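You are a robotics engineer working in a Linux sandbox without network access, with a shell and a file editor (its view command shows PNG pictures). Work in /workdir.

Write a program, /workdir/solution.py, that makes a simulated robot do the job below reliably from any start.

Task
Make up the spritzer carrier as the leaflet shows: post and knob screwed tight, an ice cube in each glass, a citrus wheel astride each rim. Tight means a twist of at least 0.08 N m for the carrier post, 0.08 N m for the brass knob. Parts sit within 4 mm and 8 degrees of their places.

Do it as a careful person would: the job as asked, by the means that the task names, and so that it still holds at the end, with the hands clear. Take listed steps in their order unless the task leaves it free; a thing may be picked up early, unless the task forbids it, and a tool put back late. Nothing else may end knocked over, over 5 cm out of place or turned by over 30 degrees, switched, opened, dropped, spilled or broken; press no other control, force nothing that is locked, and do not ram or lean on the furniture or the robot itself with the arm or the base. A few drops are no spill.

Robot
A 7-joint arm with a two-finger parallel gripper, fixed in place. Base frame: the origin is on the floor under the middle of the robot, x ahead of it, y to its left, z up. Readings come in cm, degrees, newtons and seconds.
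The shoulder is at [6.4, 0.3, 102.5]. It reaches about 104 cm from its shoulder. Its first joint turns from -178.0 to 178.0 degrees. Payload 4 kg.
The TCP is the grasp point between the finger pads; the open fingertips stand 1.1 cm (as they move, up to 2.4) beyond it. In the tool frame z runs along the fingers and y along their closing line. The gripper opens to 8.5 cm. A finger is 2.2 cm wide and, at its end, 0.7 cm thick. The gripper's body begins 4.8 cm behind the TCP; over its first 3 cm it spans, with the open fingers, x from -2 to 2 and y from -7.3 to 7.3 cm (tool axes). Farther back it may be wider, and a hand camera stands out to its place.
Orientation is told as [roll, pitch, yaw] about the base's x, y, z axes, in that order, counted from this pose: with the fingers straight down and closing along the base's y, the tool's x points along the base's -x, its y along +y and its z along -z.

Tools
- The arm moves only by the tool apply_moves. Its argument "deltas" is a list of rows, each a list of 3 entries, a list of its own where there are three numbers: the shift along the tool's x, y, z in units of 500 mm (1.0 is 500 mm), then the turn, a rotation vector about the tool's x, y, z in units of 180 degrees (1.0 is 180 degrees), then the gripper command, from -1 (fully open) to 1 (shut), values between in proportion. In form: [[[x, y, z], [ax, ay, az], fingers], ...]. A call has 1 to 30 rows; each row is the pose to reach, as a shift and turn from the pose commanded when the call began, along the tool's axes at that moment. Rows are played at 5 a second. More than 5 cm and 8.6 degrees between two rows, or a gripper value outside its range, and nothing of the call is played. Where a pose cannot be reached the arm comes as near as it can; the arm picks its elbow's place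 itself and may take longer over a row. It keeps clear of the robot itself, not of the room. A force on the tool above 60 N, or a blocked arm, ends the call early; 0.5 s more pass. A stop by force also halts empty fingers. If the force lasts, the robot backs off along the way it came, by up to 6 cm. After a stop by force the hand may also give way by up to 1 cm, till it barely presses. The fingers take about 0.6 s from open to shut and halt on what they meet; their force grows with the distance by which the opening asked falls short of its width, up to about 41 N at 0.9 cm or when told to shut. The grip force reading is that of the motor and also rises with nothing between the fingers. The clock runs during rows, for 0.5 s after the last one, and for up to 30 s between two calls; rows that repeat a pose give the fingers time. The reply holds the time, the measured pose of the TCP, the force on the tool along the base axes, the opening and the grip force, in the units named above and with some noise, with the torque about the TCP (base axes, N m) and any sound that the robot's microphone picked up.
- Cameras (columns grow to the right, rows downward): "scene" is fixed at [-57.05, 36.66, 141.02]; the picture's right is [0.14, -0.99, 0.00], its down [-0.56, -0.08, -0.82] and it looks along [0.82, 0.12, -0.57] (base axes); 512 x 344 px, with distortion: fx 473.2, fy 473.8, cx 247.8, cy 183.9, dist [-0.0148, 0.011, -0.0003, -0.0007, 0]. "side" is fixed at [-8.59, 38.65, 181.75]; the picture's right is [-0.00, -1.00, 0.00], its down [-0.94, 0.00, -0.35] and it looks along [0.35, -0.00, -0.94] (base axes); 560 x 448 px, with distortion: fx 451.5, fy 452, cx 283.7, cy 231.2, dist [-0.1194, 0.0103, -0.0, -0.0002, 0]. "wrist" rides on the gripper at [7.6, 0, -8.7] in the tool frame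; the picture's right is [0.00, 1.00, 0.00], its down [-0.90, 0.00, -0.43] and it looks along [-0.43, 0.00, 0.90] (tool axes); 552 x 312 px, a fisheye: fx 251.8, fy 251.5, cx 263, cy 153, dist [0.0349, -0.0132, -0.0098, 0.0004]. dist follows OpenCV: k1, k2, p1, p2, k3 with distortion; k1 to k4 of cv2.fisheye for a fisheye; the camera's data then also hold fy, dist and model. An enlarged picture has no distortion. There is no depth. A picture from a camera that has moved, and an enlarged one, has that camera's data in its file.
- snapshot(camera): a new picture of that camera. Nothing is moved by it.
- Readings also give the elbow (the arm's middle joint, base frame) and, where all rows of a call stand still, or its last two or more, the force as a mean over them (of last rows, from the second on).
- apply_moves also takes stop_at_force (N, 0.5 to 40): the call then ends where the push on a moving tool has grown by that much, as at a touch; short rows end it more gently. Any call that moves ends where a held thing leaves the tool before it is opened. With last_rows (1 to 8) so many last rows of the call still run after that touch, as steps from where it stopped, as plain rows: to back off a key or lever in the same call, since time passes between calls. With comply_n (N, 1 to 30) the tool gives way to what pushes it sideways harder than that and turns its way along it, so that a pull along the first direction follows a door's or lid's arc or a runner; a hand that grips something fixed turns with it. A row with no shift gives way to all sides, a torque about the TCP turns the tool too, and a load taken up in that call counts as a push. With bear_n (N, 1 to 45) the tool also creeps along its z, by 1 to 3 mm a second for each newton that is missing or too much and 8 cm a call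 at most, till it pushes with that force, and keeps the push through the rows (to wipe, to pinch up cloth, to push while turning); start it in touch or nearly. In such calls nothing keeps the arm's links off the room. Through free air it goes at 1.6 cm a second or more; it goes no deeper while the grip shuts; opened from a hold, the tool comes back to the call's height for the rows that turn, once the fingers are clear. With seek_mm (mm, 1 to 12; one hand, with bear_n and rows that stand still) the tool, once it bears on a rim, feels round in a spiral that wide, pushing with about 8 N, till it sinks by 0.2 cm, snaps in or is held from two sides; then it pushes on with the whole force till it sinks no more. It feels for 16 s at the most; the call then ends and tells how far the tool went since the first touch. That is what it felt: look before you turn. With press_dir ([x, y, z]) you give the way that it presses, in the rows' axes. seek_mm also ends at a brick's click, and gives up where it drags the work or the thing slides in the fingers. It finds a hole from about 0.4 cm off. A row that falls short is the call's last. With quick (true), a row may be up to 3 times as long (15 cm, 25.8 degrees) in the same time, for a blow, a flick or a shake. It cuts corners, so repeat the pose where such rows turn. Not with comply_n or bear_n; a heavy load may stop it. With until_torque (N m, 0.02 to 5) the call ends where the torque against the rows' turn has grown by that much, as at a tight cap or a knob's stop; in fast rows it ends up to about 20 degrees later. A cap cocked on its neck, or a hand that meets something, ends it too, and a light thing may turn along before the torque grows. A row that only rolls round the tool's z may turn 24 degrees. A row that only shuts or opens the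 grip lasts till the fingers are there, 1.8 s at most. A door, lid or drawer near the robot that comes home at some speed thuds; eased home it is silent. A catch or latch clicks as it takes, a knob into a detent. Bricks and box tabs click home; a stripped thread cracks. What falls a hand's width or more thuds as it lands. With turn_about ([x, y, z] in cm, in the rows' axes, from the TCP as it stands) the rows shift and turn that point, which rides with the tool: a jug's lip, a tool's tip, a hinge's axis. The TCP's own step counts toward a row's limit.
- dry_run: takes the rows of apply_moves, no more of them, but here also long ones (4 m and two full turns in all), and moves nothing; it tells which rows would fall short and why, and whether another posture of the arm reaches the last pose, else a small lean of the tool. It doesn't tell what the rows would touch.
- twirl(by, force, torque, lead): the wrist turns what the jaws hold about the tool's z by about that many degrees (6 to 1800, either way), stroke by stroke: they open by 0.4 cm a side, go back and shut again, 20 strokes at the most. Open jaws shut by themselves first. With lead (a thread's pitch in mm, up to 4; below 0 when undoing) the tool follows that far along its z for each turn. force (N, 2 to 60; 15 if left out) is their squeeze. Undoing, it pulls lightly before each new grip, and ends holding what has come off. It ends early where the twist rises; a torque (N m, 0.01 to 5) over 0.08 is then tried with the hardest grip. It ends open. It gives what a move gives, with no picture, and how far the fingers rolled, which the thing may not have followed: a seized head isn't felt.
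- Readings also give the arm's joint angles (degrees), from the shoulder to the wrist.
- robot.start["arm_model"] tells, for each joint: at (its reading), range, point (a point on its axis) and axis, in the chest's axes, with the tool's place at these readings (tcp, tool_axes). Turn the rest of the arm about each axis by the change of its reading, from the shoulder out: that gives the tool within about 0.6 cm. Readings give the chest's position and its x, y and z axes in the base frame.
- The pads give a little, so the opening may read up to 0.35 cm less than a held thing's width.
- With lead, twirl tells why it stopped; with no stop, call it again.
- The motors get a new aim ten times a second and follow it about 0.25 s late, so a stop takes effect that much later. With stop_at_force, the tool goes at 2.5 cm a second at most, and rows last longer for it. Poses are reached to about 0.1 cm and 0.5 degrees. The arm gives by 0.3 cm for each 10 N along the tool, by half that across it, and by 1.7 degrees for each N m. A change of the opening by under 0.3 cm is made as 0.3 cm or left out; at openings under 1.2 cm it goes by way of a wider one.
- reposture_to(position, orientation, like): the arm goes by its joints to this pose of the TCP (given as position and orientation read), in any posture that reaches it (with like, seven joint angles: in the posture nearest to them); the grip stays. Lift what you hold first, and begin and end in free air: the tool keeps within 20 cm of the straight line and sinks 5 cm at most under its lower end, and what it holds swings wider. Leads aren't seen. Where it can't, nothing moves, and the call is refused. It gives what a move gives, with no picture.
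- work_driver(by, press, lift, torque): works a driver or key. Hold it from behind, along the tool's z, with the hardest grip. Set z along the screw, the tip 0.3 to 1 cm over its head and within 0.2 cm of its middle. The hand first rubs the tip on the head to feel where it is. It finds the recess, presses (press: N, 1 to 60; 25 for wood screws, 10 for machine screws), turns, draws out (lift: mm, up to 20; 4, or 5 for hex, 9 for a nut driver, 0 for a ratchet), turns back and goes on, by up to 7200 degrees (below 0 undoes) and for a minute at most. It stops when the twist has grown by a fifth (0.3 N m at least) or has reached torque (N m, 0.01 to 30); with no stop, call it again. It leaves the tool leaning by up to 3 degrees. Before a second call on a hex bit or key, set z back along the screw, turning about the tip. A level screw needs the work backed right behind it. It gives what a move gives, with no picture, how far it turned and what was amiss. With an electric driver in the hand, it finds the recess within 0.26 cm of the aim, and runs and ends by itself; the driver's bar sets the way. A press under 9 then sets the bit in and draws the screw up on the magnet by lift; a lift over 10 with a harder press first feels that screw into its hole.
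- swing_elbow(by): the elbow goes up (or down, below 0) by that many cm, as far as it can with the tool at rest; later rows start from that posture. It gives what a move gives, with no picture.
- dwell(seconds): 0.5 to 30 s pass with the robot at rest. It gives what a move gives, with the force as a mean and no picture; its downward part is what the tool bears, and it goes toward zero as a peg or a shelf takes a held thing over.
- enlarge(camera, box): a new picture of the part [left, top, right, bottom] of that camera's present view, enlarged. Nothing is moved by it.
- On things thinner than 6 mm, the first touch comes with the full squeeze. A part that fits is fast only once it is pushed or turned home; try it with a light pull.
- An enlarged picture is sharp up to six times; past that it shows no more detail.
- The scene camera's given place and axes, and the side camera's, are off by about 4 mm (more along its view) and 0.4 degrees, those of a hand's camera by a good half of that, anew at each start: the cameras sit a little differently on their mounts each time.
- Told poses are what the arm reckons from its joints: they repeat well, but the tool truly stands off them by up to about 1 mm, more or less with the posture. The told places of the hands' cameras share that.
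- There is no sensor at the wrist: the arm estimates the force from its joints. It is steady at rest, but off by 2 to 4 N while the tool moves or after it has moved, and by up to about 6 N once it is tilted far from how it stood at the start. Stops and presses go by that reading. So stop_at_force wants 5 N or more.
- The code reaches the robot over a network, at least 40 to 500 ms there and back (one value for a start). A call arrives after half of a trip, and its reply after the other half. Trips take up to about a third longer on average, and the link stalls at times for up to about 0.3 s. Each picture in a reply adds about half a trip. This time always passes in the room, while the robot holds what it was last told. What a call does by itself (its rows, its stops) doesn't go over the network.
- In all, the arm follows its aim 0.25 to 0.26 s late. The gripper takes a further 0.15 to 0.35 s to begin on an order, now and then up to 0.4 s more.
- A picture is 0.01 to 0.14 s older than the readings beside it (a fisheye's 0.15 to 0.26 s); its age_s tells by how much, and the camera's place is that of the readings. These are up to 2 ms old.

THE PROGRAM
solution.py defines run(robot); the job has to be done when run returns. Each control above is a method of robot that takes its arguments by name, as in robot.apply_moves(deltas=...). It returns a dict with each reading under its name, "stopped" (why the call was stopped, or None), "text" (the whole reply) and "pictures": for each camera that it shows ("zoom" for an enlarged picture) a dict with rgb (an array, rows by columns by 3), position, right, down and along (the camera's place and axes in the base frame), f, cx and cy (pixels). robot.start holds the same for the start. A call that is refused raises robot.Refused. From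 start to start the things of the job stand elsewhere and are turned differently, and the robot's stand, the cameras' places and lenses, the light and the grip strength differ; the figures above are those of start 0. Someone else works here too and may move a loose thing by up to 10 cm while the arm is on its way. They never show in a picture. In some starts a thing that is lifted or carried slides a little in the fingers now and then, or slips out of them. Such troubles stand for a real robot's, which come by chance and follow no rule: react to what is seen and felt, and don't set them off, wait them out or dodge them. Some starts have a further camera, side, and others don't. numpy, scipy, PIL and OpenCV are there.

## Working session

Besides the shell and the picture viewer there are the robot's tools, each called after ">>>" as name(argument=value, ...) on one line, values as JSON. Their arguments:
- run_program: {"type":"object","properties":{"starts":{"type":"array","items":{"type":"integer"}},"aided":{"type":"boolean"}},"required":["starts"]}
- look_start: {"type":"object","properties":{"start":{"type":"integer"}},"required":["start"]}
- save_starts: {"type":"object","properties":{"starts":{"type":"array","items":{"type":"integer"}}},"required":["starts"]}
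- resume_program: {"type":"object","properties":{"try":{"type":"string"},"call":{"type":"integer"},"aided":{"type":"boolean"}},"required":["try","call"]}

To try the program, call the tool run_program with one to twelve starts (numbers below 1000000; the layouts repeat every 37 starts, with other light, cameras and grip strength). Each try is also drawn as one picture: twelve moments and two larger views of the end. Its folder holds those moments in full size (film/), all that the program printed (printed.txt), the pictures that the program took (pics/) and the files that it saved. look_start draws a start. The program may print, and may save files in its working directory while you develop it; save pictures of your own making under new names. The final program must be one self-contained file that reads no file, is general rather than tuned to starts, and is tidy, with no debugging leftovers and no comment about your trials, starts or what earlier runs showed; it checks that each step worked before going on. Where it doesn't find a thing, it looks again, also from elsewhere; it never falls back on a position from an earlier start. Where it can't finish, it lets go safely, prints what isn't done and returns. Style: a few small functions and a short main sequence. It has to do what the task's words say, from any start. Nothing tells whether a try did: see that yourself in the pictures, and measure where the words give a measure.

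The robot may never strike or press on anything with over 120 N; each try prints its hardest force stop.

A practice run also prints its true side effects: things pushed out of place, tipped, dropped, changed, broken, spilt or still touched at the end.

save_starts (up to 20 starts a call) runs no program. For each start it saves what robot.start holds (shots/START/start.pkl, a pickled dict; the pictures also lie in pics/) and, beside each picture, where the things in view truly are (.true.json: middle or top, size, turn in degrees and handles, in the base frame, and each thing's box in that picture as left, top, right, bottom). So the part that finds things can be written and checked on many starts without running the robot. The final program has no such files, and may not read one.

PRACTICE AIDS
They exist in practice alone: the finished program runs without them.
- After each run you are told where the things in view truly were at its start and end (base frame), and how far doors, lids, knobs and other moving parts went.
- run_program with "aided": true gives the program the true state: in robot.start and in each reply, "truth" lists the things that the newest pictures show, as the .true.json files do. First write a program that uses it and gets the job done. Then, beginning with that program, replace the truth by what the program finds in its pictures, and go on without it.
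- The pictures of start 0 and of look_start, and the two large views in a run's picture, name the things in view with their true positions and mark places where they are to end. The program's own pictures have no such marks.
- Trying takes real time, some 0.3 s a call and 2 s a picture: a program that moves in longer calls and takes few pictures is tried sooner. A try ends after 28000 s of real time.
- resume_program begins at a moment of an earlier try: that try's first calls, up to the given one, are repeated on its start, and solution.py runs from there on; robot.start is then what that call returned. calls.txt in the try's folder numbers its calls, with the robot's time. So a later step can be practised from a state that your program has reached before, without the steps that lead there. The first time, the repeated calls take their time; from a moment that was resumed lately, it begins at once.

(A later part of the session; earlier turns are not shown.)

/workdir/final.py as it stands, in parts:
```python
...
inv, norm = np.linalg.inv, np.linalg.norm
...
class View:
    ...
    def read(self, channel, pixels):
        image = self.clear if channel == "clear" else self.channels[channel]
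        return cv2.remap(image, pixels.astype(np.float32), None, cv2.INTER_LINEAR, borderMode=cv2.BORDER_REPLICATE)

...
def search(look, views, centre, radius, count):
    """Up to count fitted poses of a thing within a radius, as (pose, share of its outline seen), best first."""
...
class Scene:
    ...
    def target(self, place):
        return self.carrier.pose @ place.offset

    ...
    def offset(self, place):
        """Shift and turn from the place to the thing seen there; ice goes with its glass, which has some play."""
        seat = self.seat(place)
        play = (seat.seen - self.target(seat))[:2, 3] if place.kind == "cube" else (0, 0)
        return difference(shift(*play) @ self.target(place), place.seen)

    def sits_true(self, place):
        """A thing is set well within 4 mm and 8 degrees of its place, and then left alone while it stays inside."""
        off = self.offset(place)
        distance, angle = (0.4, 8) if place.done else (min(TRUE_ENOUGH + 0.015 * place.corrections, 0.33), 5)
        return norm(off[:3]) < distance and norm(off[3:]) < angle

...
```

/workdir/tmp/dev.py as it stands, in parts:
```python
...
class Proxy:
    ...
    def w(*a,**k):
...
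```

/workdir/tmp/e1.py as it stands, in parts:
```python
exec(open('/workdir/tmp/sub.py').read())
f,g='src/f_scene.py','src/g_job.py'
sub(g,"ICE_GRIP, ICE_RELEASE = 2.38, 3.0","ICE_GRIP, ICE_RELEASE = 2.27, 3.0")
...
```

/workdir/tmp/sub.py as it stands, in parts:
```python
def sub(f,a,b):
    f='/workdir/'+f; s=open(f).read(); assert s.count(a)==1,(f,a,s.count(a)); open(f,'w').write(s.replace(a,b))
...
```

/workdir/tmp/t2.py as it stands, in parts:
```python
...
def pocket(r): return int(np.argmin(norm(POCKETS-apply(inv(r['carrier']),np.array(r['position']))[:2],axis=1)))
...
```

```bash
cd /workdir; cat > tmp/marg.py <<'E'
import re,glob,sys,numpy as np
rows=[]
for log in sorted(glob.glob('runs/%s*/log.txt'%sys.argv[1])):
    L=[l for l in open(log) if '-> judge' in l][-14:]
    g=None
    for l in L:
        o=np.array(re.search(r'off \[(.*?)\]',l).group(1).split(),float)
        if 'judge glass' in l: g=o
        if 'judge cube' in l and g is not None: rows.append((np.hypot(*g[:2]),np.hypot(*o[:2]),np.hypot(*(o-g)[:2]),np.hypot(*(o-g/2)[:2]),abs(o[5])))
a=np.array(rows); print(len(a)); print(np.percentile(a,[50,75,90,95,100],axis=0).round(2))
E
python3 tmp/marg.py 105; python3 tmp/marg.py 08[789]; grep -n "TROUBLE" -B12 -A3 runs/105_start256/log.txt | cut -c1-230
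```

```text
48
[[0.08 0.1  0.1  0.1  1.13]
 [0.1  0.13 0.14 0.13 1.8 ]
 [0.12 0.19 0.17 0.16 3.28]
 [0.12 0.22 0.2  0.21 4.27]
 [0.13 0.34 0.28 0.31 5.62]]
140
[[0.07 0.09 0.1  0.09 0.97]
 [0.1  0.14 0.14 0.13 2.51]
 [0.12 0.21 0.18 0.19 3.91]
 [0.13 0.24 0.23 0.23 4.48]
 [0.18 0.3  0.31 0.29 6.39]]
203- -> judge knob True True q0.94  off [-0.05  0.    0.09  0.    0.    0.  ] 
204- -> judge glass True True q0.80  off [-0.08  0.03 -0.03  0.    0.    0.  ] 
205-fill ==== glass (44.29 33.78 75.20|132.0 t0.0)
206- close_on glass (17.94 72.85 74.00|0.0 t0.0) cost 1.4 (6.7, 1.7, 5.8, 7.6, 5, 0.4166666666666667, True, 0, 0)
207-  #136 apply_m 16  t 569.8 r389 [17.34, 69.78, 96.73] F [-1.7, -0.5, 0.8] gap 8.51 0.0 q80,61,1,18,-1,94,0 
208-  #137 apply_m 4  t 571.2 r390 [17.81, 71.95, 89.95] F [-0.7, 0.4, 1.3] gap 8.51 0.0 q80,67,1,18,-1,89,0 
209-  #138 pic33 [191, 56, 334, 199]
210-  -> sight 0.84 [ 17.87  72.92  78.25] 
211-  #139 apply_m 2  t 572.4 r391 [17.7, 72.26, 88.45] F [-1.9, 0.7, 0.8] gap 7.65 0.0 q81,68,1,20,-1,86,0 
212-  #140 apply_m 16 {'stop_at_force': 6} t 576.3 r392 [17.9, 72.9, 80.95] F [-1.3, 0.7, 1.6] gap 7.65 0.1 q80,71,1,25,-1,77,0 
213-  #141 apply_m 5  t 578.7 r393 [17.9, 72.9, 80.98] F [-1.1, 1.0, 1.3] gap 0.0 20.6 q80,71,1,25,-1,77,0 
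214-  #142 apply_m 5  t 581.0 r394 [17.9, 72.9, 80.97] F [-1.1, 1.0, 1.2] gap 7.62 0.1 q80,71,1,25,-1,77,0 
215:  TROUBLE in close_on the glass is not in the fingers
216-Looking again: the glass is not in the fingers.
217-recover 
218- #143 apply_m 7  t 583.0 r395 [17.65, 71.96, 89.96] F [-2.1, 0.5, 1.2] gap 7.62 0.0 q80,67,1,19,0,88,0 
```

```bash
cd /workdir; python3 - <<'E'
exec(open('tmp/sub.py').read())
sub('src/f_scene.py','''        """Shift and turn from the place to the thing seen there; ice goes with its glass, which has some play."""
        seat = self.seat(place)
        play = (seat.seen - self.target(seat))[:2, 3] if place.kind == "cube" else (0, 0)
''','''        """Shift and turn from the place to the thing seen there. Ice belongs in the middle of both glass and pocket."""
        seat = self.seat(place)
        play = (seat.seen - self.target(seat))[:2, 3] / 2 if place.kind == "cube" else (0, 0)
''')
sub('src/f_scene.py','(0.4, 8) if place.done','(0.37, 7.5) if place.done')
E
./build.sh final; cmp final.py solution.py; awk 'length>120{print FILENAME": "FNR}' solution.py; python3 -m pyflakes solution.py 2>&1 | head; python3 - <<'E'
import ast,re,collections
s=open('/workdir/solution.py').read(); t=ast.parse(s)
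defs=set()
for n in ast.walk(t):
    if isinstance(n,(ast.FunctionDef,ast.ClassDef)): defs.add(n.name)
    if isinstance(n,ast.Name) and isinstance(n.ctx,ast.Store): defs.add(n.id)
    if isinstance(n,ast.Attribute) and isinstance(n.ctx,ast.Store): defs.add(n.attr)
    if isinstance(n,ast.alias): defs.add(n.asname or n.name)
    if isinstance(n,ast.arg): defs.add(n.arg)
use=collections.Counter()
for n in ast.walk(t):
    if isinstance(n,ast.Name) and isinstance(n.ctx,ast.Load): use[n.id]+=1
    if isinstance(n,ast.Attribute) and isinstance(n.ctx,ast.Load): use[n.attr]+=1
print('unused',[d for d in defs if not use[d]])
print(sorted(((n.end_lineno-n.lineno+1,n.name) for n in ast.walk(t) if isinstance(n,ast.FunctionDef)),reverse=True)[:10])
print([l for l in s.split('\n') if re.search(r'truth|open\(|pickle|trial|debug|\bstart \d|print\(',l)])
E
cat tmp/chk.py
```

```text
1654 final.py
python3.13: No module named pyflakes
unused ['run', '_']
[(24, 'silhouette'), (24, 'fit'), (20, 'line_up'), (20, 'judge'), (20, 'find_strays'), (19, 'track_carrier'), (19, 'trace'), (19, 'coax_ice'), (19, 'close_on'), (18, '__init__')]
['            print(f"Looking again: {trouble}.")', '    print(f"Not done: {undone}." if undone else "The carrier is made up.")']
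# chk.py: paste "truly, at the end" text on stdin; prints worst offsets against the leaflet's places
import sys,re,numpy as np
for line in sys.stdin:
    T=[(n.strip(),np.array([float(x) for x in p.split(',')]),float(a)) for n,p,a in re.findall(r'([a-z ]+) middle \[([^\]]+)\], turned (\S+) deg',line)]
    if not T: continue
    c,ya=[(p,a) for n,p,a in T if n.endswith('spritzer carrier')][0]
    r=np.radians(ya); M=np.array([[np.cos(r),np.sin(r)],[-np.sin(r),np.cos(r)]]); out=[]
    for n,p,a in T:
        l=M@(p-c)[:2]; s=np.sign(l)
        if 'cube' in n: out.append('c%.2f/%.0f'%(np.linalg.norm(l-5.39*s),(a-ya+45)%90-45))
        if 'wheel' in n: out.append('%s%d%d %.2f/%.0f z%.1f'%(n[:2],*(s>0),np.linalg.norm(l-(5.39+2.73/2**.5)*s),(a-ya-np.degrees(np.arctan2(s[1],s[0]))+90)%180-90,p[2]))
    print(' '.join(out))
```

>>> run_program(starts=[261,262,263,264,265,266,267,268,269,270,271,272])

```text
start 261: the program ran to its end; ended at 1061 s after 375 calls; force stops 0; side effects: none; picture: runs/106_start261/film.png
truly, at the start (base frame, cm): spritzer carrier middle [42.7, 36.3, 76.0], turned -43.0 degrees; spritzer glass middle [16.7, 45.8, 78.2], turned -53.0 degrees; berry ice cube middle [45.7, 11.4, 75.9], turned -43.0 degrees; lime wheel middle [54.7, 25.0, 76.9], turned 48.0 degrees; spritzer glass middle [18.2, 68.0, 78.2], turned 40.0 degrees; berry ice cube middle [50.5, 7.8, 75.9], turned -39.0 degrees; lemon wheel middle [58.5, 21.5, 76.9], turned 48.0 degrees; spritzer glass middle [27.0, 60.2, 78.2], turned -33.0 degrees; berry ice cube middle [49.3, 16.2, 75.9], turned -35.0 degrees; lime wheel middle [62.4, 18.1, 76.9], turned 48.0 degrees; spritzer glass middle [11.8, 39.4, 78.2], turned 48.0 degrees; berry ice cube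 middle [54.1, 12.6, 75.9], turned -31.0 degrees; lemon wheel middle [66.3, 14.6, 76.9], turned 48.0 degrees; carrier post middle [18.1, 34.3, 75.2], turned 156.0 degrees; brass knob middle [9.0, 57.4, 75.6], turned -120.0 degrees; ice dish middle [49.9, 12.0, 74.6], turned -37.0 degrees
truly, at the end (base frame, cm): spritzer carrier middle [42.7, 36.4, 76.0], turned -43.0 degrees; spritzer glass middle [35.2, 36.1, 79.4], turned -5.0 degrees; berry ice cube middle [35.1, 36.0, 77.5], turned -43.0 degrees; lime wheel middle [53.1, 36.8, 83.0], turned 2.0 degrees; spritzer glass middle [42.4, 44.0, 79.4], turned -68.0 degrees; berry ice cube middle [42.9, 28.7, 77.5], turned 141.0 degrees; lemon wheel middle [42.4, 46.7, 83.0], turned 92.0 degrees; spritzer glass middle [50.3, 36.8, 79.4], turned 103.0 degrees; berry ice cube middle [42.4, 44.1, 77.5], turned 45.0 degrees; lime wheel middle [32.4, 36.0, 83.0], turned -178.0 degrees; spritzer glass middle [43.0, 28.9, 79.4], turned -58.0 degrees; berry ice cube middle [50.4, 36.8, 77.5], turned -41.0 degrees; lemon wheel middle [43.2, 26.1, 83.0], turned -88.0 degrees; carrier post middle [42.7, 36.4, 83.6], turned 100.0 degrees; brass knob middle [42.7, 36.4, 91.0], turned 6.0 degrees; leaflet middle [59.7, 54.5, 87.3], turned -37.0 degrees
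The carrier is made up.

start 262: the program ran to its end; ended at 1184 s after 370 calls; force stops 0; side effects: none; picture: runs/106_start262/film.png
truly, at the start (base frame, cm): spritzer carrier middle [33.1, 41.0, 76.0], turned 151.0 degrees; spritzer glass middle [26.1, 19.4, 78.2], turned -109.0 degrees; berry ice cube middle [43.2, 10.3, 75.9], turned -36.0 degrees; lime wheel middle [54.4, 32.3, 76.9], turned 30.0 degrees; spritzer glass middle [6.8, 64.8, 78.2], turned -173.0 degrees; berry ice cube middle [48.4, 7.3, 75.9], turned -32.0 degrees; lemon wheel middle [57.0, 27.8, 76.9], turned 30.0 degrees; spritzer glass middle [7.0, 45.9, 78.2], turned -67.0 degrees; berry ice cube middle [46.2, 15.5, 75.9], turned -28.0 degrees; lime wheel middle [59.6, 23.3, 76.9], turned 30.0 degrees; spritzer glass middle [15.8, 53.9, 78.2], turned -123.0 degrees; berry ice cube middle [51.4, 12.5, 75.9], turned -24.0 degrees; lemon wheel middle [62.2, 18.8, 76.9], turned 30.0 degrees; carrier post middle [15.2, 34.0, 75.4], turned -57.0 degrees; brass knob middle [25.4, 65.4, 75.6], turned 143.0 degrees; ice dish middle [47.3, 11.4, 74.6], turned -30.0 degrees
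truly, at the end (base frame, cm): spritzer carrier middle [33.1, 41.0, 76.0], turned 147.0 degrees; spritzer glass middle [25.7, 39.4, 79.4], turned -52.0 degrees; berry ice cube middle [25.5, 39.4, 77.5], turned -33.0 degrees; lime wheel middle [43.2, 43.1, 83.0], turned 12.0 degrees; spritzer glass middle [34.7, 33.5, 79.4], turned -116.0 degrees; berry ice cube middle [34.7, 33.5, 77.5], turned 149.0 degrees; lemon wheel middle [30.9, 51.0, 83.0], turned 102.0 degrees; spritzer glass middle [40.5, 42.4, 79.4], turned -132.0 degrees; berry ice cube middle [31.5, 48.3, 77.5], turned 57.0 degrees; lime wheel middle [23.0, 38.7, 83.0], turned -168.0 degrees; spritzer glass middle [31.6, 48.4, 79.4], turned -156.0 degrees; berry ice cube middle [40.4, 42.5, 77.5], turned -33.0 degrees; lemon wheel middle [35.3, 30.8, 83.0], turned -78.0 degrees; carrier post middle [33.1, 41.0, 83.6], turned -32.0 degrees; brass knob middle [33.1, 41.0, 91.0], turned -82.0 degrees; leaflet middle [53.4, 58.5, 87.3], turned -46.0 degrees
The carrier is made up.

start 263: the program ran to its end; ended at 1187 s after 437 calls; force stops 0; side effects: none; picture: runs/106_start263/film.png
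truly, at the start (base frame, cm): spritzer carrier middle [44.5, 37.1, 76.0], turned -76.0 degrees; spritzer glass middle [18.2, 38.9, 78.2], turned -149.0 degrees; berry ice cube middle [50.6, 8.5, 75.9], turned -63.0 degrees; lime wheel middle [61.3, 19.8, 76.9], turned 56.0 degrees; spritzer glass middle [21.6, 28.0, 78.2], turned 118.0 degrees; berry ice cube middle [53.8, 3.5, 75.9], turned -59.0 degrees; lemon wheel middle [65.6, 16.9, 76.9], turned 56.0 degrees; spritzer glass middle [14.1, 48.9, 78.2], turned -38.0 degrees; berry ice cube middle [55.6, 11.8, 75.9], turned -55.0 degrees; lime wheel middle [70.0, 14.0, 76.9], turned 56.0 degrees; spritzer glass middle [26.8, 51.8, 78.2], turned -44.0 degrees; berry ice cube middle [58.9, 6.8, 75.9], turned -51.0 degrees; lemon wheel middle [74.3, 11.2, 76.9], turned 56.0 degrees; carrier post middle [31.7, 22.1, 75.4], turned 146.0 degrees; brass knob middle [44.3, 69.6, 75.6], turned 14.0 degrees; ice dish middle [54.7, 7.7, 74.6], turned -57.0 degrees
truly, at the end (base frame, cm): spritzer carrier middle [44.4, 37.1, 76.0], turned -85.0 degrees; spritzer glass middle [38.6, 41.9, 79.4], turned 172.0 degrees; berry ice cube middle [38.7, 41.8, 77.5], turned -85.0 degrees; lime wheel middle [52.4, 30.6, 83.0], turned -40.0 degrees; spritzer glass middle [39.5, 31.3, 79.4], turned -87.0 degrees; berry ice cube middle [50.2, 32.2, 77.5], turned -85.0 degrees; lemon wheel middle [50.9, 45.0, 83.0], turned 50.0 degrees; spritzer glass middle [49.3, 43.0, 79.4], turned 176.0 degrees; berry ice cube middle [39.8, 31.3, 77.5], turned 5.0 degrees; lime wheel middle [36.5, 43.7, 83.0], turned -39.0 degrees; spritzer glass middle [50.3, 32.2, 79.4], turned 44.0 degrees; berry ice cube middle [49.3, 43.0, 77.5], turned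 -83.0 degrees; lemon wheel middle [37.8, 29.1, 83.0], turned 50.0 degrees; carrier post middle [44.4, 37.1, 83.6], turned -129.0 degrees; brass knob middle [44.4, 37.1, 91.0], turned 84.0 degrees; leaflet middle [66.1, 51.9, 87.3], turned -47.0 degrees
The carrier is made up.

start 264: the program ran to its end; ended at 1183 s after 435 calls; force stops 0; side effects: none; picture: runs/106_start264/film.png
truly, at the start (base frame, cm): spritzer carrier middle [41.4, 31.5, 76.0], turned -151.0 degrees; spritzer glass middle [18.5, 43.7, 78.2], turned 124.0 degrees; berry ice cube middle [53.2, 17.3, 75.9], turned -69.0 degrees; lime wheel middle [66.9, 31.2, 76.9], turned 62.0 degrees; spritzer glass middle [32.9, 51.5, 78.2], turned 127.0 degrees; berry ice cube middle [56.0, 12.0, 75.9], turned -65.0 degrees; lemon wheel middle [71.4, 28.7, 76.9], turned 62.0 degrees; spritzer glass middle [35.0, 63.6, 78.2], turned -159.0 degrees; berry ice cube middle [58.5, 20.0, 75.9], turned -61.0 degrees; lime wheel middle [76.0, 26.2, 76.9], turned 62.0 degrees; spritzer glass middle [20.1, 69.6, 78.2], turned 18.0 degrees; berry ice cube middle [61.3, 14.7, 75.9], turned -57.0 degrees; lemon wheel middle [80.6, 23.7, 76.9], turned 62.0 degrees; carrier post middle [11.7, 54.8, 75.4], turned 128.0 degrees; brass knob middle [48.7, 53.7, 75.6], turned 146.0 degrees; ice dish middle [57.2, 16.0, 74.6], turned -63.0 degrees
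truly, at the end (base frame, cm): spritzer carrier middle [41.3, 31.5, 76.0], turned -153.0 degrees; spritzer glass middle [43.8, 38.7, 79.4], turned -120.0 degrees; berry ice cube middle [48.5, 29.1, 77.5], turned -67.0 degrees; lime wheel middle [44.6, 41.3, 83.0], turned 72.0 degrees; spritzer glass middle [48.6, 29.2, 79.4], turned 114.0 degrees; berry ice cube middle [43.8, 38.7, 77.5], turned -68.0 degrees; lemon wheel middle [51.1, 28.2, 83.0], turned -18.0 degrees; spritzer glass middle [34.1, 34.0, 79.4], turned 30.0 degrees; berry ice cube middle [34.2, 34.0, 77.5], turned -152.0 degrees; lime wheel middle [38.2, 21.7, 83.0], turned 72.0 degrees; spritzer glass middle [38.9, 24.3, 79.4], turned 17.0 degrees; berry ice cube middle [39.0, 24.3, 77.5], turned 27.0 degrees; lemon wheel middle [31.5, 34.8, 83.0], turned -18.0 degrees; carrier post middle [41.3, 31.5, 83.6], turned -9.0 degrees; brass knob middle [41.3, 31.5, 91.0], turned -124.0 degrees; ice dish middle [57.2, 16.0, 74.6], turned -63.0 degrees
Looking again: the thing has slipped from the fingers.
The carrier is made up.

start 265: the program ran to its end; ended at 1001 s after 361 calls; force stops 0; side effects: none; picture: runs/106_start265/film.png
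truly, at the start (base frame, cm): spritzer carrier middle [28.5, 40.3, 76.0], turned -110.0 degrees; spritzer glass middle [15.0, 55.5, 78.2], turned -41.0 degrees; berry ice cube middle [39.1, 17.3, 75.9], turned -50.0 degrees; lime wheel middle [48.3, 32.8, 76.9], turned 70.0 degrees; spritzer glass middle [15.9, 72.7, 78.2], turned 108.0 degrees; berry ice cube middle [43.5, 13.1, 75.9], turned -46.0 degrees; lemon wheel middle [53.2, 31.0, 76.9], turned 70.0 degrees; spritzer glass middle [22.6, 62.9, 78.2], turned 148.0 degrees; berry ice cube middle [43.3, 21.6, 75.9], turned -42.0 degrees; lime wheel middle [58.1, 29.3, 76.9], turned 70.0 degrees; spritzer glass middle [-0.4, 68.1, 78.2], turned 171.0 degrees; berry ice cube middle [47.6, 17.5, 75.9], turned -38.0 degrees; lemon wheel middle [63.0, 27.5, 76.9], turned 70.0 degrees; carrier post middle [3.0, 55.5, 75.4], turned -114.0 degrees; brass knob middle [26.0, 70.4, 75.6], turned -70.0 degrees
truly, at the end (base frame, cm): spritzer carrier middle [28.4, 40.3, 76.0], turned -112.0 degrees; spritzer glass middle [35.4, 43.2, 79.4], turned 119.0 degrees; berry ice cube middle [21.4, 37.1, 77.5], turned -112.0 degrees; lime wheel middle [24.5, 49.8, 83.0], turned 113.0 degrees; spritzer glass middle [21.5, 37.2, 79.4], turned 20.0 degrees; berry ice cube middle [31.4, 33.2, 77.5], turned -112.0 degrees; lemon wheel middle [38.0, 44.2, 83.0], turned 23.0 degrees; spritzer glass middle [25.5, 47.3, 79.4], turned -51.0 degrees; berry ice cube middle [25.4, 47.2, 77.5], turned -114.0 degrees; lime wheel middle [32.5, 30.7, 83.0], turned -68.0 degrees; spritzer glass middle [31.4, 33.2, 79.4], turned -170.0 degrees; berry ice cube middle [35.5, 43.1, 77.5], turned -27.0 degrees; lemon wheel middle [19.0, 36.1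, 83.0], turned -157.0 degrees; carrier post middle [28.4, 40.3, 83.6], turned 159.0 degrees; brass knob middle [28.4, 40.3, 91.0], turned -79.0 degrees
Looking again: the knob is not in the fingers.
The carrier is made up.

start 266: the program ran to its end; ended at 1009 s after 369 calls; force stops 0; side effects: none; picture: runs/106_start266/film.png
truly, at the start (base frame, cm): spritzer carrier middle [37.8, 23.8, 76.0], turned -49.0 degrees; spritzer glass middle [29.2, 46.8, 78.2], turned 98.0 degrees; berry ice cube middle [52.2, 12.2, 75.9], turned -74.0 degrees; lime wheel middle [60.9, 32.4, 76.9], turned 47.0 degrees; spritzer glass middle [15.0, 55.1, 78.2], turned 126.0 degrees; berry ice cube middle [54.5, 6.6, 75.9], turned -70.0 degrees; lemon wheel middle [64.7, 28.9, 76.9], turned 47.0 degrees; spritzer glass middle [34.7, 72.1, 78.2], turned 156.0 degrees; berry ice cube middle [57.7, 14.4, 75.9], turned -66.0 degrees; lime wheel middle [68.6, 25.4, 76.9], turned 47.0 degrees; spritzer glass middle [48.4, 35.2, 78.2], turned -40.0 degrees; berry ice cube middle [60.0, 8.9, 75.9], turned -62.0 degrees; lemon wheel middle [72.4, 21.8, 76.9], turned 47.0 degrees; carrier post middle [46.2, 50.9, 75.4], turned 160.0 degrees; brass knob middle [24.8, 61.2, 75.6], turned 33.0 degrees; ice dish middle [56.1, 10.5, 74.6], turned -68.0 degrees
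truly, at the end (base frame, cm): spritzer carrier middle [37.7, 23.8, 76.0], turned -55.0 degrees; spritzer glass middle [39.0, 31.4, 79.4], turned 44.0 degrees; berry ice cube middle [30.2, 25.2, 77.5], turned 35.0 degrees; lime wheel middle [47.8, 22.1, 83.0], turned -10.0 degrees; spritzer glass middle [30.1, 25.1, 79.4], turned -110.0 degrees; berry ice cube middle [45.2, 22.3, 77.5], turned -144.0 degrees; lemon wheel middle [39.5, 34.0, 83.0], turned 81.0 degrees; spritzer glass middle [36.4, 16.3, 79.4], turned -144.0 degrees; berry ice cube middle [36.3, 16.4, 77.5], turned -145.0 degrees; lime wheel middle [27.4, 25.5, 83.0], turned 170.0 degrees; spritzer glass middle [45.2, 22.5, 79.4], turned -94.0 degrees; berry ice cube middle [39.0, 31.4, 77.5], turned -144.0 degrees; lemon wheel middle [36.0, 13.6, 83.0], turned -100.0 degrees; carrier post middle [37.7, 23.8, 83.6], turned 137.0 degrees; brass knob middle [37.7, 23.8, 91.0], turned 147.0 degrees; ice dish middle [56.1, 10.5, 74.6], turned -68.0 degrees
The carrier is made up.

start 267: the program ran to its end; ended at 1188 s after 393 calls; force stops 0; side effects: none; picture: runs/106_start267/film.png
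truly, at the start (base frame, cm): spritzer carrier middle [42.3, 36.8, 76.0], turned -57.0 degrees; spritzer glass middle [13.2, 43.4, 78.2], turned -23.0 degrees; berry ice cube middle [45.4, 9.8, 75.9], turned -49.0 degrees; lime wheel middle [57.7, 21.8, 76.9], turned 54.0 degrees; spritzer glass middle [27.9, 48.6, 78.2], turned 146.0 degrees; berry ice cube middle [49.7, 5.7, 75.9], turned -45.0 degrees; lemon wheel middle [61.9, 18.7, 76.9], turned 54.0 degrees; spritzer glass middle [23.7, 68.0, 78.2], turned 45.0 degrees; berry ice cube middle [49.5, 14.1, 75.9], turned -41.0 degrees; lime wheel middle [66.1, 15.7, 76.9], turned 54.0 degrees; spritzer glass middle [16.8, 57.7, 78.2], turned 143.0 degrees; berry ice cube middle [53.9, 10.0, 75.9], turned -37.0 degrees; lemon wheel middle [70.2, 12.6, 76.9], turned 54.0 degrees; carrier post middle [20.3, 39.2, 75.4], turned -129.0 degrees; brass knob middle [38.1, 58.6, 75.6], turned -173.0 degrees; ice dish middle [49.6, 9.9, 74.6], turned -43.0 degrees
truly, at the end (base frame, cm): spritzer carrier middle [42.3, 36.8, 76.0], turned -62.0 degrees; spritzer glass middle [49.5, 34.6, 79.4], turned 15.0 degrees; berry ice cube middle [40.0, 29.5, 77.5], turned 26.0 degrees; lime wheel middle [52.1, 33.7, 83.0], turned -18.0 degrees; spritzer glass middle [44.6, 44.2, 79.4], turned -96.0 degrees; berry ice cube middle [35.0, 39.2, 77.5], turned -61.0 degrees; lemon wheel middle [45.3, 46.8, 83.0], turned 72.0 degrees; spritzer glass middle [40.0, 29.5, 79.4], turned -18.0 degrees; berry ice cube middle [49.5, 34.5, 77.5], turned -153.0 degrees; lime wheel middle [32.4, 40.0, 83.0], turned 163.0 degrees; spritzer glass middle [35.0, 39.1, 79.4], turned -96.0 degrees; berry ice cube middle [44.5, 44.2, 77.5],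 turned -60.0 degrees; lemon wheel middle [39.2, 26.9, 83.0], turned 73.0 degrees; carrier post middle [42.3, 36.8, 83.6], turned -97.0 degrees; brass knob middle [42.3, 36.8, 91.0], turned -52.0 degrees; leaflet middle [64.3, 54.4, 87.3], turned -45.0 degrees
Looking again: the post is no longer where it was.
The carrier is made up.

start 268: the program ran to its end; ended at 922 s after 319 calls; force stops 0; side effects: none; picture: runs/106_start268/film.png
truly, at the start (base frame, cm): spritzer carrier middle [43.9, 38.0, 76.0], turned -51.0 degrees; spritzer glass middle [17.6, 74.8, 78.2], turned 115.0 degrees; berry ice cube middle [55.3, 21.7, 75.9], turned -79.0 degrees; lime wheel middle [64.8, 34.7, 76.9], turned 44.0 degrees; spritzer glass middle [24.3, 47.9, 78.2], turned -12.0 degrees; berry ice cube middle [57.0, 16.0, 75.9], turned -75.0 degrees; lemon wheel middle [68.4, 31.0, 76.9], turned 44.0 degrees; spritzer glass middle [31.9, 66.2, 78.2], turned 154.0 degrees; berry ice cube middle [61.1, 23.5, 75.9], turned -71.0 degrees; lime wheel middle [72.1, 27.3, 76.9], turned 44.0 degrees; spritzer glass middle [14.1, 54.2, 78.2], turned -30.0 degrees; berry ice cube middle [62.8, 17.7, 75.9], turned -67.0 degrees; lemon wheel middle [75.7, 23.5, 76.9], turned 44.0 degrees; carrier post middle [38.8, 55.7, 75.4], turned 28.0 degrees; brass knob middle [5.6, 59.3, 75.6], turned -97.0 degrees; chiller cap middle [-5.0, 77.1, 75.4], turned -45.0 degrees
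truly, at the end (base frame, cm): spritzer carrier middle [43.9, 38.0, 76.0], turned -57.0 degrees; spritzer glass middle [42.4, 30.6, 79.4], turned 58.0 degrees; berry ice cube middle [36.4, 39.6, 77.5], turned -142.0 degrees; lime wheel middle [54.0, 36.0, 83.0], turned -11.0 degrees; spritzer glass middle [45.5, 45.5, 79.4], turned -69.0 degrees; berry ice cube middle [51.5, 36.6, 77.5], turned -147.0 degrees; lemon wheel middle [45.9, 48.1, 83.0], turned 78.0 degrees; spritzer glass middle [36.4, 39.6, 79.4], turned 67.0 degrees; berry ice cube middle [42.5, 30.4, 77.5], turned 31.0 degrees; lime wheel middle [33.8, 40.1, 83.0], turned 168.0 degrees; spritzer glass middle [51.4, 36.5, 79.4], turned 94.0 degrees; berry ice cube middle [45.5, 45.6, 77.5], turned -146.0 degrees; lemon wheel middle [41.9, 27.9, 83.0], turned 78.0 degrees; carrier post middle [43.9, 38.0, 83.6], turned 126.0 degrees; brass knob middle [43.9, 38.0, 91.0], turned 24.0 degrees; leaflet middle [55.9, 68.9, 87.3], turned -48.0 degrees
The carrier is made up.

start 269: the program ran to its end; ended at 984 s after 295 calls; force stops 0; side effects: none; picture: runs/106_start269/film.png
truly, at the start (base frame, cm): spritzer carrier middle [50.8, 37.3, 76.0], turned -46.0 degrees; spritzer glass middle [19.4, 58.1, 78.2], turned -54.0 degrees; berry ice cube middle [50.7, 14.2, 75.9], turned -64.0 degrees; lime wheel middle [66.1, 29.5, 76.9], turned 32.0 degrees; spritzer glass middle [22.7, 48.1, 78.2], turned -118.0 degrees; berry ice cube middle [53.9, 9.1, 75.9], turned -60.0 degrees; lemon wheel middle [68.8, 25.1, 76.9], turned 32.0 degrees; spritzer glass middle [34.4, 44.6, 78.2], turned 177.0 degrees; berry ice cube middle [55.8, 17.4, 75.9], turned -56.0 degrees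; lime wheel middle [71.5, 20.6, 76.9], turned 32.0 degrees; spritzer glass middle [32.5, 58.2, 78.2], turned -149.0 degrees; berry ice cube middle [59.0, 12.3, 75.9], turned -52.0 degrees; lemon wheel middle [74.3, 16.2, 76.9], turned 32.0 degrees; carrier post middle [44.4, 59.7, 75.4], turned -44.0 degrees; brass knob middle [28.3, 39.0, 75.6], turned 49.0 degrees; ice dish middle [54.8, 13.3, 74.6], turned -58.0 degrees
truly, at the end (base frame, cm): spritzer carrier middle [50.7, 37.3, 76.0], turned -47.0 degrees; spritzer glass middle [50.5, 29.8, 79.4], turned 80.0 degrees; berry ice cube middle [50.6, 29.7, 77.5], turned -47.0 degrees; lime wheel middle [40.4, 37.7, 83.0], turned 178.0 degrees; spritzer glass middle [58.5, 37.0, 79.4], turned 136.0 degrees; berry ice cube middle [51.1, 45.0, 77.5], turned 135.0 degrees; lemon wheel middle [51.1, 47.7, 83.0], turned 88.0 degrees; spritzer glass middle [51.1, 44.9, 79.4], turned 130.0 degrees; berry ice cube middle [43.2, 37.6, 77.5], turned -137.0 degrees; lime wheel middle [61.1, 37.0, 83.0], turned -2.0 degrees; spritzer glass middle [43.1, 37.7, 79.4], turned -16.0 degrees; berry ice cube middle [58.5, 37.1, 77.5], turned -47.0 degrees; lemon wheel middle [50.4, 27.1, 83.0], turned -92.0 degrees; carrier post middle [50.7, 37.3, 83.6], turned 132.0 degrees; brass knob middle [50.7, 37.3, 91.0], turned 108.0 degrees; leaflet middle [68.4, 56.4, 87.3], turned -45.0 degrees
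The carrier is made up.

start 270: the program ran to its end; ended at 1250 s after 430 calls; force stops 0; side effects: none; picture: runs/106_start270/film.png
truly, at the start (base frame, cm): spritzer carrier middle [42.2, 38.1, 76.0], turned -153.0 degrees; spritzer glass middle [28.7, 58.5, 78.2], turned 8.0 degrees; berry ice cube middle [48.4, 15.7, 75.9], turned -54.0 degrees; lime wheel middle [64.9, 35.0, 76.9], turned 16.0 degrees; spritzer glass middle [18.1, 45.4, 78.2], turned -162.0 degrees; berry ice cube middle [52.5, 11.2, 75.9], turned -50.0 degrees; lemon wheel middle [66.4, 30.0, 76.9], turned 16.0 degrees; spritzer glass middle [14.9, 70.7, 78.2], turned -146.0 degrees; berry ice cube middle [52.9, 19.7, 75.9], turned -46.0 degrees; lime wheel middle [67.8, 25.0, 76.9], turned 16.0 degrees; spritzer glass middle [8.2, 53.3, 78.2], turned -96.0 degrees; berry ice cube middle [56.9, 15.3, 75.9], turned -42.0 degrees; lemon wheel middle [69.3, 20.0, 76.9], turned 16.0 degrees; carrier post middle [41.6, 61.6, 75.4], turned 91.0 degrees; brass knob middle [35.6, 75.0, 75.6], turned -120.0 degrees; ice dish middle [52.7, 15.5, 74.6], turned -48.0 degrees
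truly, at the end (base frame, cm): spritzer carrier middle [33.5, 35.0, 76.0], turned -147.0 degrees; spritzer glass middle [26.0, 36.5, 79.4], turned 131.0 degrees; berry ice cube middle [31.9, 27.5, 77.5], turned 33.0 degrees; lime wheel middle [31.5, 24.9, 83.0], turned -102.0 degrees; spritzer glass middle [35.1, 42.4, 79.4], turned -38.0 degrees; berry ice cube middle [41.0, 33.4, 77.5], turned 123.0 degrees; lemon wheel middle [23.4, 37.1, 83.0], turned 168.0 degrees; spritzer glass middle [32.0, 27.6, 79.4], turned -29.0 degrees; berry ice cube middle [26.0, 36.6, 77.5], turned 32.0 degrees; lime wheel middle [35.6, 45.1, 83.0], turned 78.0 degrees; spritzer glass middle [41.1, 33.5, 79.4], turned -64.0 degrees; berry ice cube middle [35.1, 42.5, 77.5], turned -150.0 degrees; lemon wheel middle [43.7, 32.9, 83.0], turned -12.0 degrees; carrier post middle [33.5, 35.0, 83.6], turned -65.0 degrees; brass knob middle [33.5, 35.0, 91.0], turned -18.0 degrees
Looking again: the carrier is no longer where it was.
The carrier is made up.

start 271: the program ran to its end; ended at 1044 s after 365 calls; force stops 0; side effects: none; picture: runs/106_start271/film.png
truly, at the start (base frame, cm): spritzer carrier middle [27.3, 41.4, 76.0], turned 140.0 degrees; spritzer glass middle [46.4, 55.4, 78.2], turned -78.0 degrees; berry ice cube middle [40.9, 23.4, 75.9], turned -54.0 degrees; lime wheel middle [52.6, 43.9, 76.9], turned 33.0 degrees; spritzer glass middle [14.2, 55.5, 78.2], turned 149.0 degrees; berry ice cube middle [44.9, 19.0, 75.9], turned -50.0 degrees; lemon wheel middle [55.5, 39.5, 76.9], turned 33.0 degrees; spritzer glass middle [35.5, 65.6, 78.2], turned -127.0 degrees; berry ice cube middle [45.3, 27.4, 75.9], turned -46.0 degrees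; lime wheel middle [58.3, 35.2, 76.9], turned 33.0 degrees; spritzer glass middle [36.2, 82.8, 78.2], turned 171.0 degrees; berry ice cube middle [49.3, 23.0, 75.9], turned -42.0 degrees; lemon wheel middle [61.2, 30.8, 76.9], turned 33.0 degrees; carrier post middle [21.8, 76.8, 75.4], turned -28.0 degrees; brass knob middle [38.6, 50.8, 75.6], turned 126.0 degrees; ice dish middle [45.1, 23.2, 74.6], turned -48.0 degrees
truly, at the end (base frame, cm): spritzer carrier middle [27.3, 41.5, 76.0], turned 137.0 degrees; spritzer glass middle [34.9, 41.8, 79.4], turned 44.0 degrees; berry ice cube middle [27.6, 33.8, 77.5], turned 46.0 degrees; lime wheel middle [17.0, 41.2, 83.0], turned -178.0 degrees; spritzer glass middle [27.1, 49.2, 79.4], turned -74.0 degrees; berry ice cube middle [19.7, 41.3, 77.5], turned -44.0 degrees; lemon wheel middle [27.6, 31.2, 83.0], turned -88.0 degrees; spritzer glass middle [19.7, 41.2, 79.4], turned -104.0 degrees; berry ice cube middle [35.0, 41.8, 77.5], turned -132.0 degrees; lime wheel middle [37.6, 41.8, 83.0], turned 2.0 degrees; spritzer glass middle [27.7, 33.9, 79.4], turned -141.0 degrees; berry ice cube middle [27.0, 49.1, 77.5], turned 48.0 degrees; lemon wheel middle [26.9, 51.8, 83.0], turned 92.0 degrees; carrier post middle [27.3, 41.5, 83.6], turned -60.0 degrees; brass knob middle [27.3, 41.5, 91.0], turned -141.0 degrees; ice dish middle [45.1, 23.2, 74.6], turned -48.0 degrees
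Looking again: the glass is no longer where it was.
The carrier is made up.

start 272: the program ran to its end; ended at 1683 s after 700 calls; force stops 0; side effects: none; picture: runs/106_start272/film.png
truly, at the start (base frame, cm): spritzer carrier middle [31.9, 43.7, 76.0], turned 118.0 degrees; spritzer glass middle [12.8, 53.1, 78.2], turned 94.0 degrees; berry ice cube middle [41.7, 21.6, 75.9], turned -48.0 degrees; lime wheel middle [51.9, 34.8, 76.9], turned 55.0 degrees; spritzer glass middle [2.2, 69.8, 78.2], turned -161.0 degrees; berry ice cube middle [46.2, 17.7, 75.9], turned -44.0 degrees; lemon wheel middle [56.2, 31.9, 76.9], turned 55.0 degrees; spritzer glass middle [41.1, 59.8, 78.2], turned 90.0 degrees; berry ice cube middle [45.7, 26.1, 75.9], turned -40.0 degrees; lime wheel middle [60.5, 28.9, 76.9], turned 55.0 degrees; spritzer glass middle [33.0, 70.4, 78.2], turned 31.0 degrees; berry ice cube middle [50.2, 22.1, 75.9], turned -36.0 degrees; lemon wheel middle [64.8, 25.9, 76.9], turned 55.0 degrees; carrier post middle [52.4, 49.2, 75.4], turned 53.0 degrees; brass knob middle [24.2, 84.2, 75.6], turned -46.0 degrees; ice dish middle [45.9, 21.9, 74.6], turned -42.0 degrees
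truly, at the end (base frame, cm): spritzer carrier middle [31.9, 43.6, 76.0], turned 115.0 degrees; spritzer glass middle [34.6, 50.8, 79.4], turned -149.0 degrees; berry ice cube middle [29.5, 36.4, 77.5], turned 115.0 degrees; lime wheel middle [41.7, 40.2, 83.0], turned -19.0 degrees; spritzer glass middle [24.8, 46.2, 79.4], turned -46.0 degrees; berry ice cube middle [24.7, 46.1, 77.5], turned -157.0 degrees; lemon wheel middle [35.4, 53.4, 83.0], turned 71.0 degrees; spritzer glass middle [39.1, 41.1, 79.4], turned -162.0 degrees; berry ice cube middle [39.2, 41.1, 77.5], turned -158.0 degrees; lime wheel middle [22.3, 47.0, 83.0], turned 160.0 degrees; spritzer glass middle [29.5, 36.5, 79.4], turned 109.0 degrees; berry ice cube middle [34.6, 50.8, 77.5], turned -154.0 degrees; lemon wheel middle [28.5, 33.9, 83.0], turned 70.0 degrees; carrier post middle [31.9, 43.6, 83.6], turned 125.0 degrees; brass knob middle [31.9, 43.6, 91.0], turned -2.0 degrees; ice dish middle [45.9, 21.9, 74.6], turned -42.0 degrees
Looking again: the thing has slipped from the fingers.
Looking again: the thing has slipped from the fingers.
Looking again: something is in the way of the glass.
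Looking again: the thing has slipped from the fingers.
Looking again: the thing has slipped from the fingers.
The carrier is made up.
```

```bash
cd /workdir; cat > tmp/chk2.py <<'E'
import sys,numpy as np
# per line: start, carrier x y yaw | glasses x y ... | cubes x y yaw ... | limes x y yaw | lemons x y yaw
for line in sys.stdin:
    a,g,c,li,le=[np.array(p.split(),float) for p in line.split('|')]
    r=np.radians(a[3]); M=np.array([[np.cos(r),np.sin(r)],[-np.sin(r),np.cos(r)]])
    loc=lambda p:(p[:,:2]-a[1:3])@M.T
    G=loc(g.reshape(-1,2)); c=c.reshape(-1,3); C=loc(c); w=np.r_[li,le].reshape(-1,3); W=loc(w); s=np.sign(W)
    n=lambda d:10*np.linalg.norm(d,axis=1).max()
    cg=10*max(np.linalg.norm(G-p,axis=1).min() for p in C)
    print('%d glass %.1f mm; cube %.1f mm (to its glass %.1f) %.0f deg; wheel %.1f mm %.0f deg; pockets %d/%d/%d; diagonals %s'%(a[0],n(G-5.39*np.sign(G)),n(C-5.39*np.sign(C)),cg,abs((c[:,2]-a[3]+45)%90-45).max(),n(W-(5.39+2.73/2**.5)*s),abs((w[:,2]-a[3]-np.degrees(np.arctan2(s[:,1],s[:,0]))+90)%180-90).max(),*[len({tuple(x) for x in np.sign(X)}) for X in (G,C,W)],s.prod(axis=1).astype(int)))
E
python3 tmp/chk2.py <<'E'
261 42.7 36.4 -43|35.2 36.1 42.4 44.0 50.3 36.8 43.0 28.9|35.1 36.0 -43 42.9 28.7 141 42.4 44.1 45 50.4 36.8 -41|53.1 36.8 2 32.4 36.0 -178|42.4 46.7 92 43.2 26.1 -88
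262 33.1 41.0 147|25.7 39.4 34.7 33.5 40.5 42.4 31.6 48.4|25.5 39.4 -33 34.7 33.5 149 31.5 48.3 57 40.4 42.5 -33|43.2 43.1 12 23.0 38.7 -168|30.9 51.0 102 35.3 30.8 -78
263 44.4 37.1 -85|38.6 41.9 39.5 31.3 49.3 43.0 50.3 32.2|38.7 41.8 -85 50.2 32.2 -85 39.8 31.3 5 49.3 43.0 -83|52.4 30.6 -40 36.5 43.7 -39|50.9 45.0 50 37.8 29.1 50
264 41.3 31.5 -153|43.8 38.7 48.6 29.2 34.1 34.0 38.9 24.3|48.5 29.1 -67 43.8 38.7 -68 34.2 34.0 -152 39.0 24.3 27|44.6 41.3 72 38.2 21.7 72|51.1 28.2 -18 31.5 34.8 -18
265 28.4 40.3 -112|35.4 43.2 21.5 37.2 25.5 47.3 31.4 33.2|21.4 37.1 -112 31.4 33.2 -112 25.4 47.2 -114 35.5 43.1 -27|24.5 49.8 113 32.5 30.7 -68|38.0 44.2 23 19.0 36.1 -157
266 37.7 23.8 -55|39.0 31.4 30.1 25.1 36.4 16.3 45.2 22.5|30.2 25.2 35 45.2 22.3 -144 36.3 16.4 -145 39.0 31.4 -144|47.8 22.1 -10 27.4 25.5 170|39.5 34.0 81 36.0 13.6 -100
267 42.3 36.8 -62|49.5 34.6 44.6 44.2 40.0 29.5 35.0 39.1|40.0 29.5 26 35.0 39.2 -61 49.5 34.5 -153 44.5 44.2 -60|52.1 33.7 -18 32.4 40.0 163|45.3 46.8 72 39.2 26.9 73
268 43.9 38.0 -57|42.4 30.6 45.5 45.5 36.4 39.6 51.4 36.5|36.4 39.6 -142 51.5 36.6 -147 42.5 30.4 31 45.5 45.6 -146|54.0 36.0 -11 33.8 40.1 168|45.9 48.1 78 41.9 27.9 78
269 50.7 37.3 -47|50.5 29.8 58.5 37.0 51.1 44.9 43.1 37.7|50.6 29.7 -47 51.1 45.0 135 43.2 37.6 -137 58.5 37.1 -47|40.4 37.7 178 61.1 37.0 -2|51.1 47.7 88 50.4 27.1 -92
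270 33.5 35.0 -147|26.0 36.5 35.1 42.4 32.0 27.6 41.1 33.5|31.9 27.5 33 41.0 33.4 123 26.0 36.6 32 35.1 42.5 -150|31.5 24.9 -102 35.6 45.1 78|23.4 37.1 168 43.7 32.9 -12
271 27.3 41.5 137|34.9 41.8 27.1 49.2 19.7 41.2 27.7 33.9|27.6 33.8 46 19.7 41.3 -44 35.0 41.8 -132 27.0 49.1 48|17.0 41.2 -178 37.6 41.8 2|27.6 31.2 -88 26.9 51.8 92
272 31.9 43.6 115|34.6 50.8 24.8 46.2 39.1 41.1 29.5 36.5|29.5 36.4 115 24.7 46.1 -157 39.2 41.1 -158 34.6 50.8 -154|41.7 40.2 -19 22.3 47.0 160|35.4 53.4 71 28.5 33.9 70
E
ls runs/106_start272 runs/106_start272/film; grep -c . runs/106_start272/calls.txt; grep -i twirl runs/106_start272/calls.txt | cut -c1-250
```

```text
261 glass 1.4 mm; cube 1.6 mm (to its glass 2.2) 4 deg; wheel 1.5 mm 0 deg; pockets 4/4/4; diagonals [ 1  1 -1 -1]
262 glass 1.9 mm; cube 1.8 mm (to its glass 2.0) 2 deg; wheel 1.5 mm 0 deg; pockets 4/4/4; diagonals [ 1  1 -1 -1]
263 glass 1.1 mm; cube 3.0 mm (to its glass 3.0) 2 deg; wheel 1.7 mm 1 deg; pockets 4/4/4; diagonals [ 1  1 -1 -1]
264 glass 1.5 mm; cube 2.1 mm (to its glass 1.4) 5 deg; wheel 1.1 mm 0 deg; pockets 4/4/4; diagonals [ 1  1 -1 -1]
265 glass 1.7 mm; cube 2.2 mm (to its glass 1.4) 5 deg; wheel 2.0 mm 1 deg; pockets 4/4/4; diagonals [ 1  1 -1 -1]
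266 glass 1.0 mm; cube 1.8 mm (to its glass 2.0) 1 deg; wheel 1.4 mm 1 deg; pockets 4/4/4; diagonals [ 1  1 -1 -1]
267 glass 1.3 mm; cube 1.7 mm (to its glass 1.0) 2 deg; wheel 1.7 mm 1 deg; pockets 4/4/4; diagonals [ 1  1 -1 -1]
268 glass 1.0 mm; cube 2.3 mm (to its glass 2.2) 5 deg; wheel 1.5 mm 1 deg; pockets 4/4/4; diagonals [ 1  1 -1 -1]
269 glass 1.9 mm; cube 1.9 mm (to its glass 1.4) 2 deg; wheel 1.6 mm 0 deg; pockets 4/4/4; diagonals [ 1  1 -1 -1]
270 glass 1.7 mm; cube 0.5 mm (to its glass 1.4) 3 deg; wheel 1.5 mm 0 deg; pockets 4/4/4; diagonals [ 1  1 -1 -1]
271 glass 1.4 mm; cube 0.9 mm (to its glass 1.4) 1 deg; wheel 0.8 mm 0 deg; pockets 4/4/4; diagonals [ 1  1 -1 -1]
272 glass 2.2 mm; cube 2.1 mm (to its glass 1.4) 3 deg; wheel 1.9 mm 1 deg; pockets 4/4/4; diagonals [ 1  1 -1 -1]
runs/106_start272:
calls.txt
film
film.png
pics
printed.txt
solution.py

runs/106_start272/film:
00_0s.png
01_41s.png
02_89s.png
03_118s.png
04_176s.png
05_314s.png
06_544s.png
07_765s.png
08_1067s.png
09_1248s.png
10_1469s.png
11_1683s.png
700
106 260.1 s twirl
108 298.4 s twirl
145 432.5 s twirl
147 490.8 s twirl
149 543.6 s twirl
```

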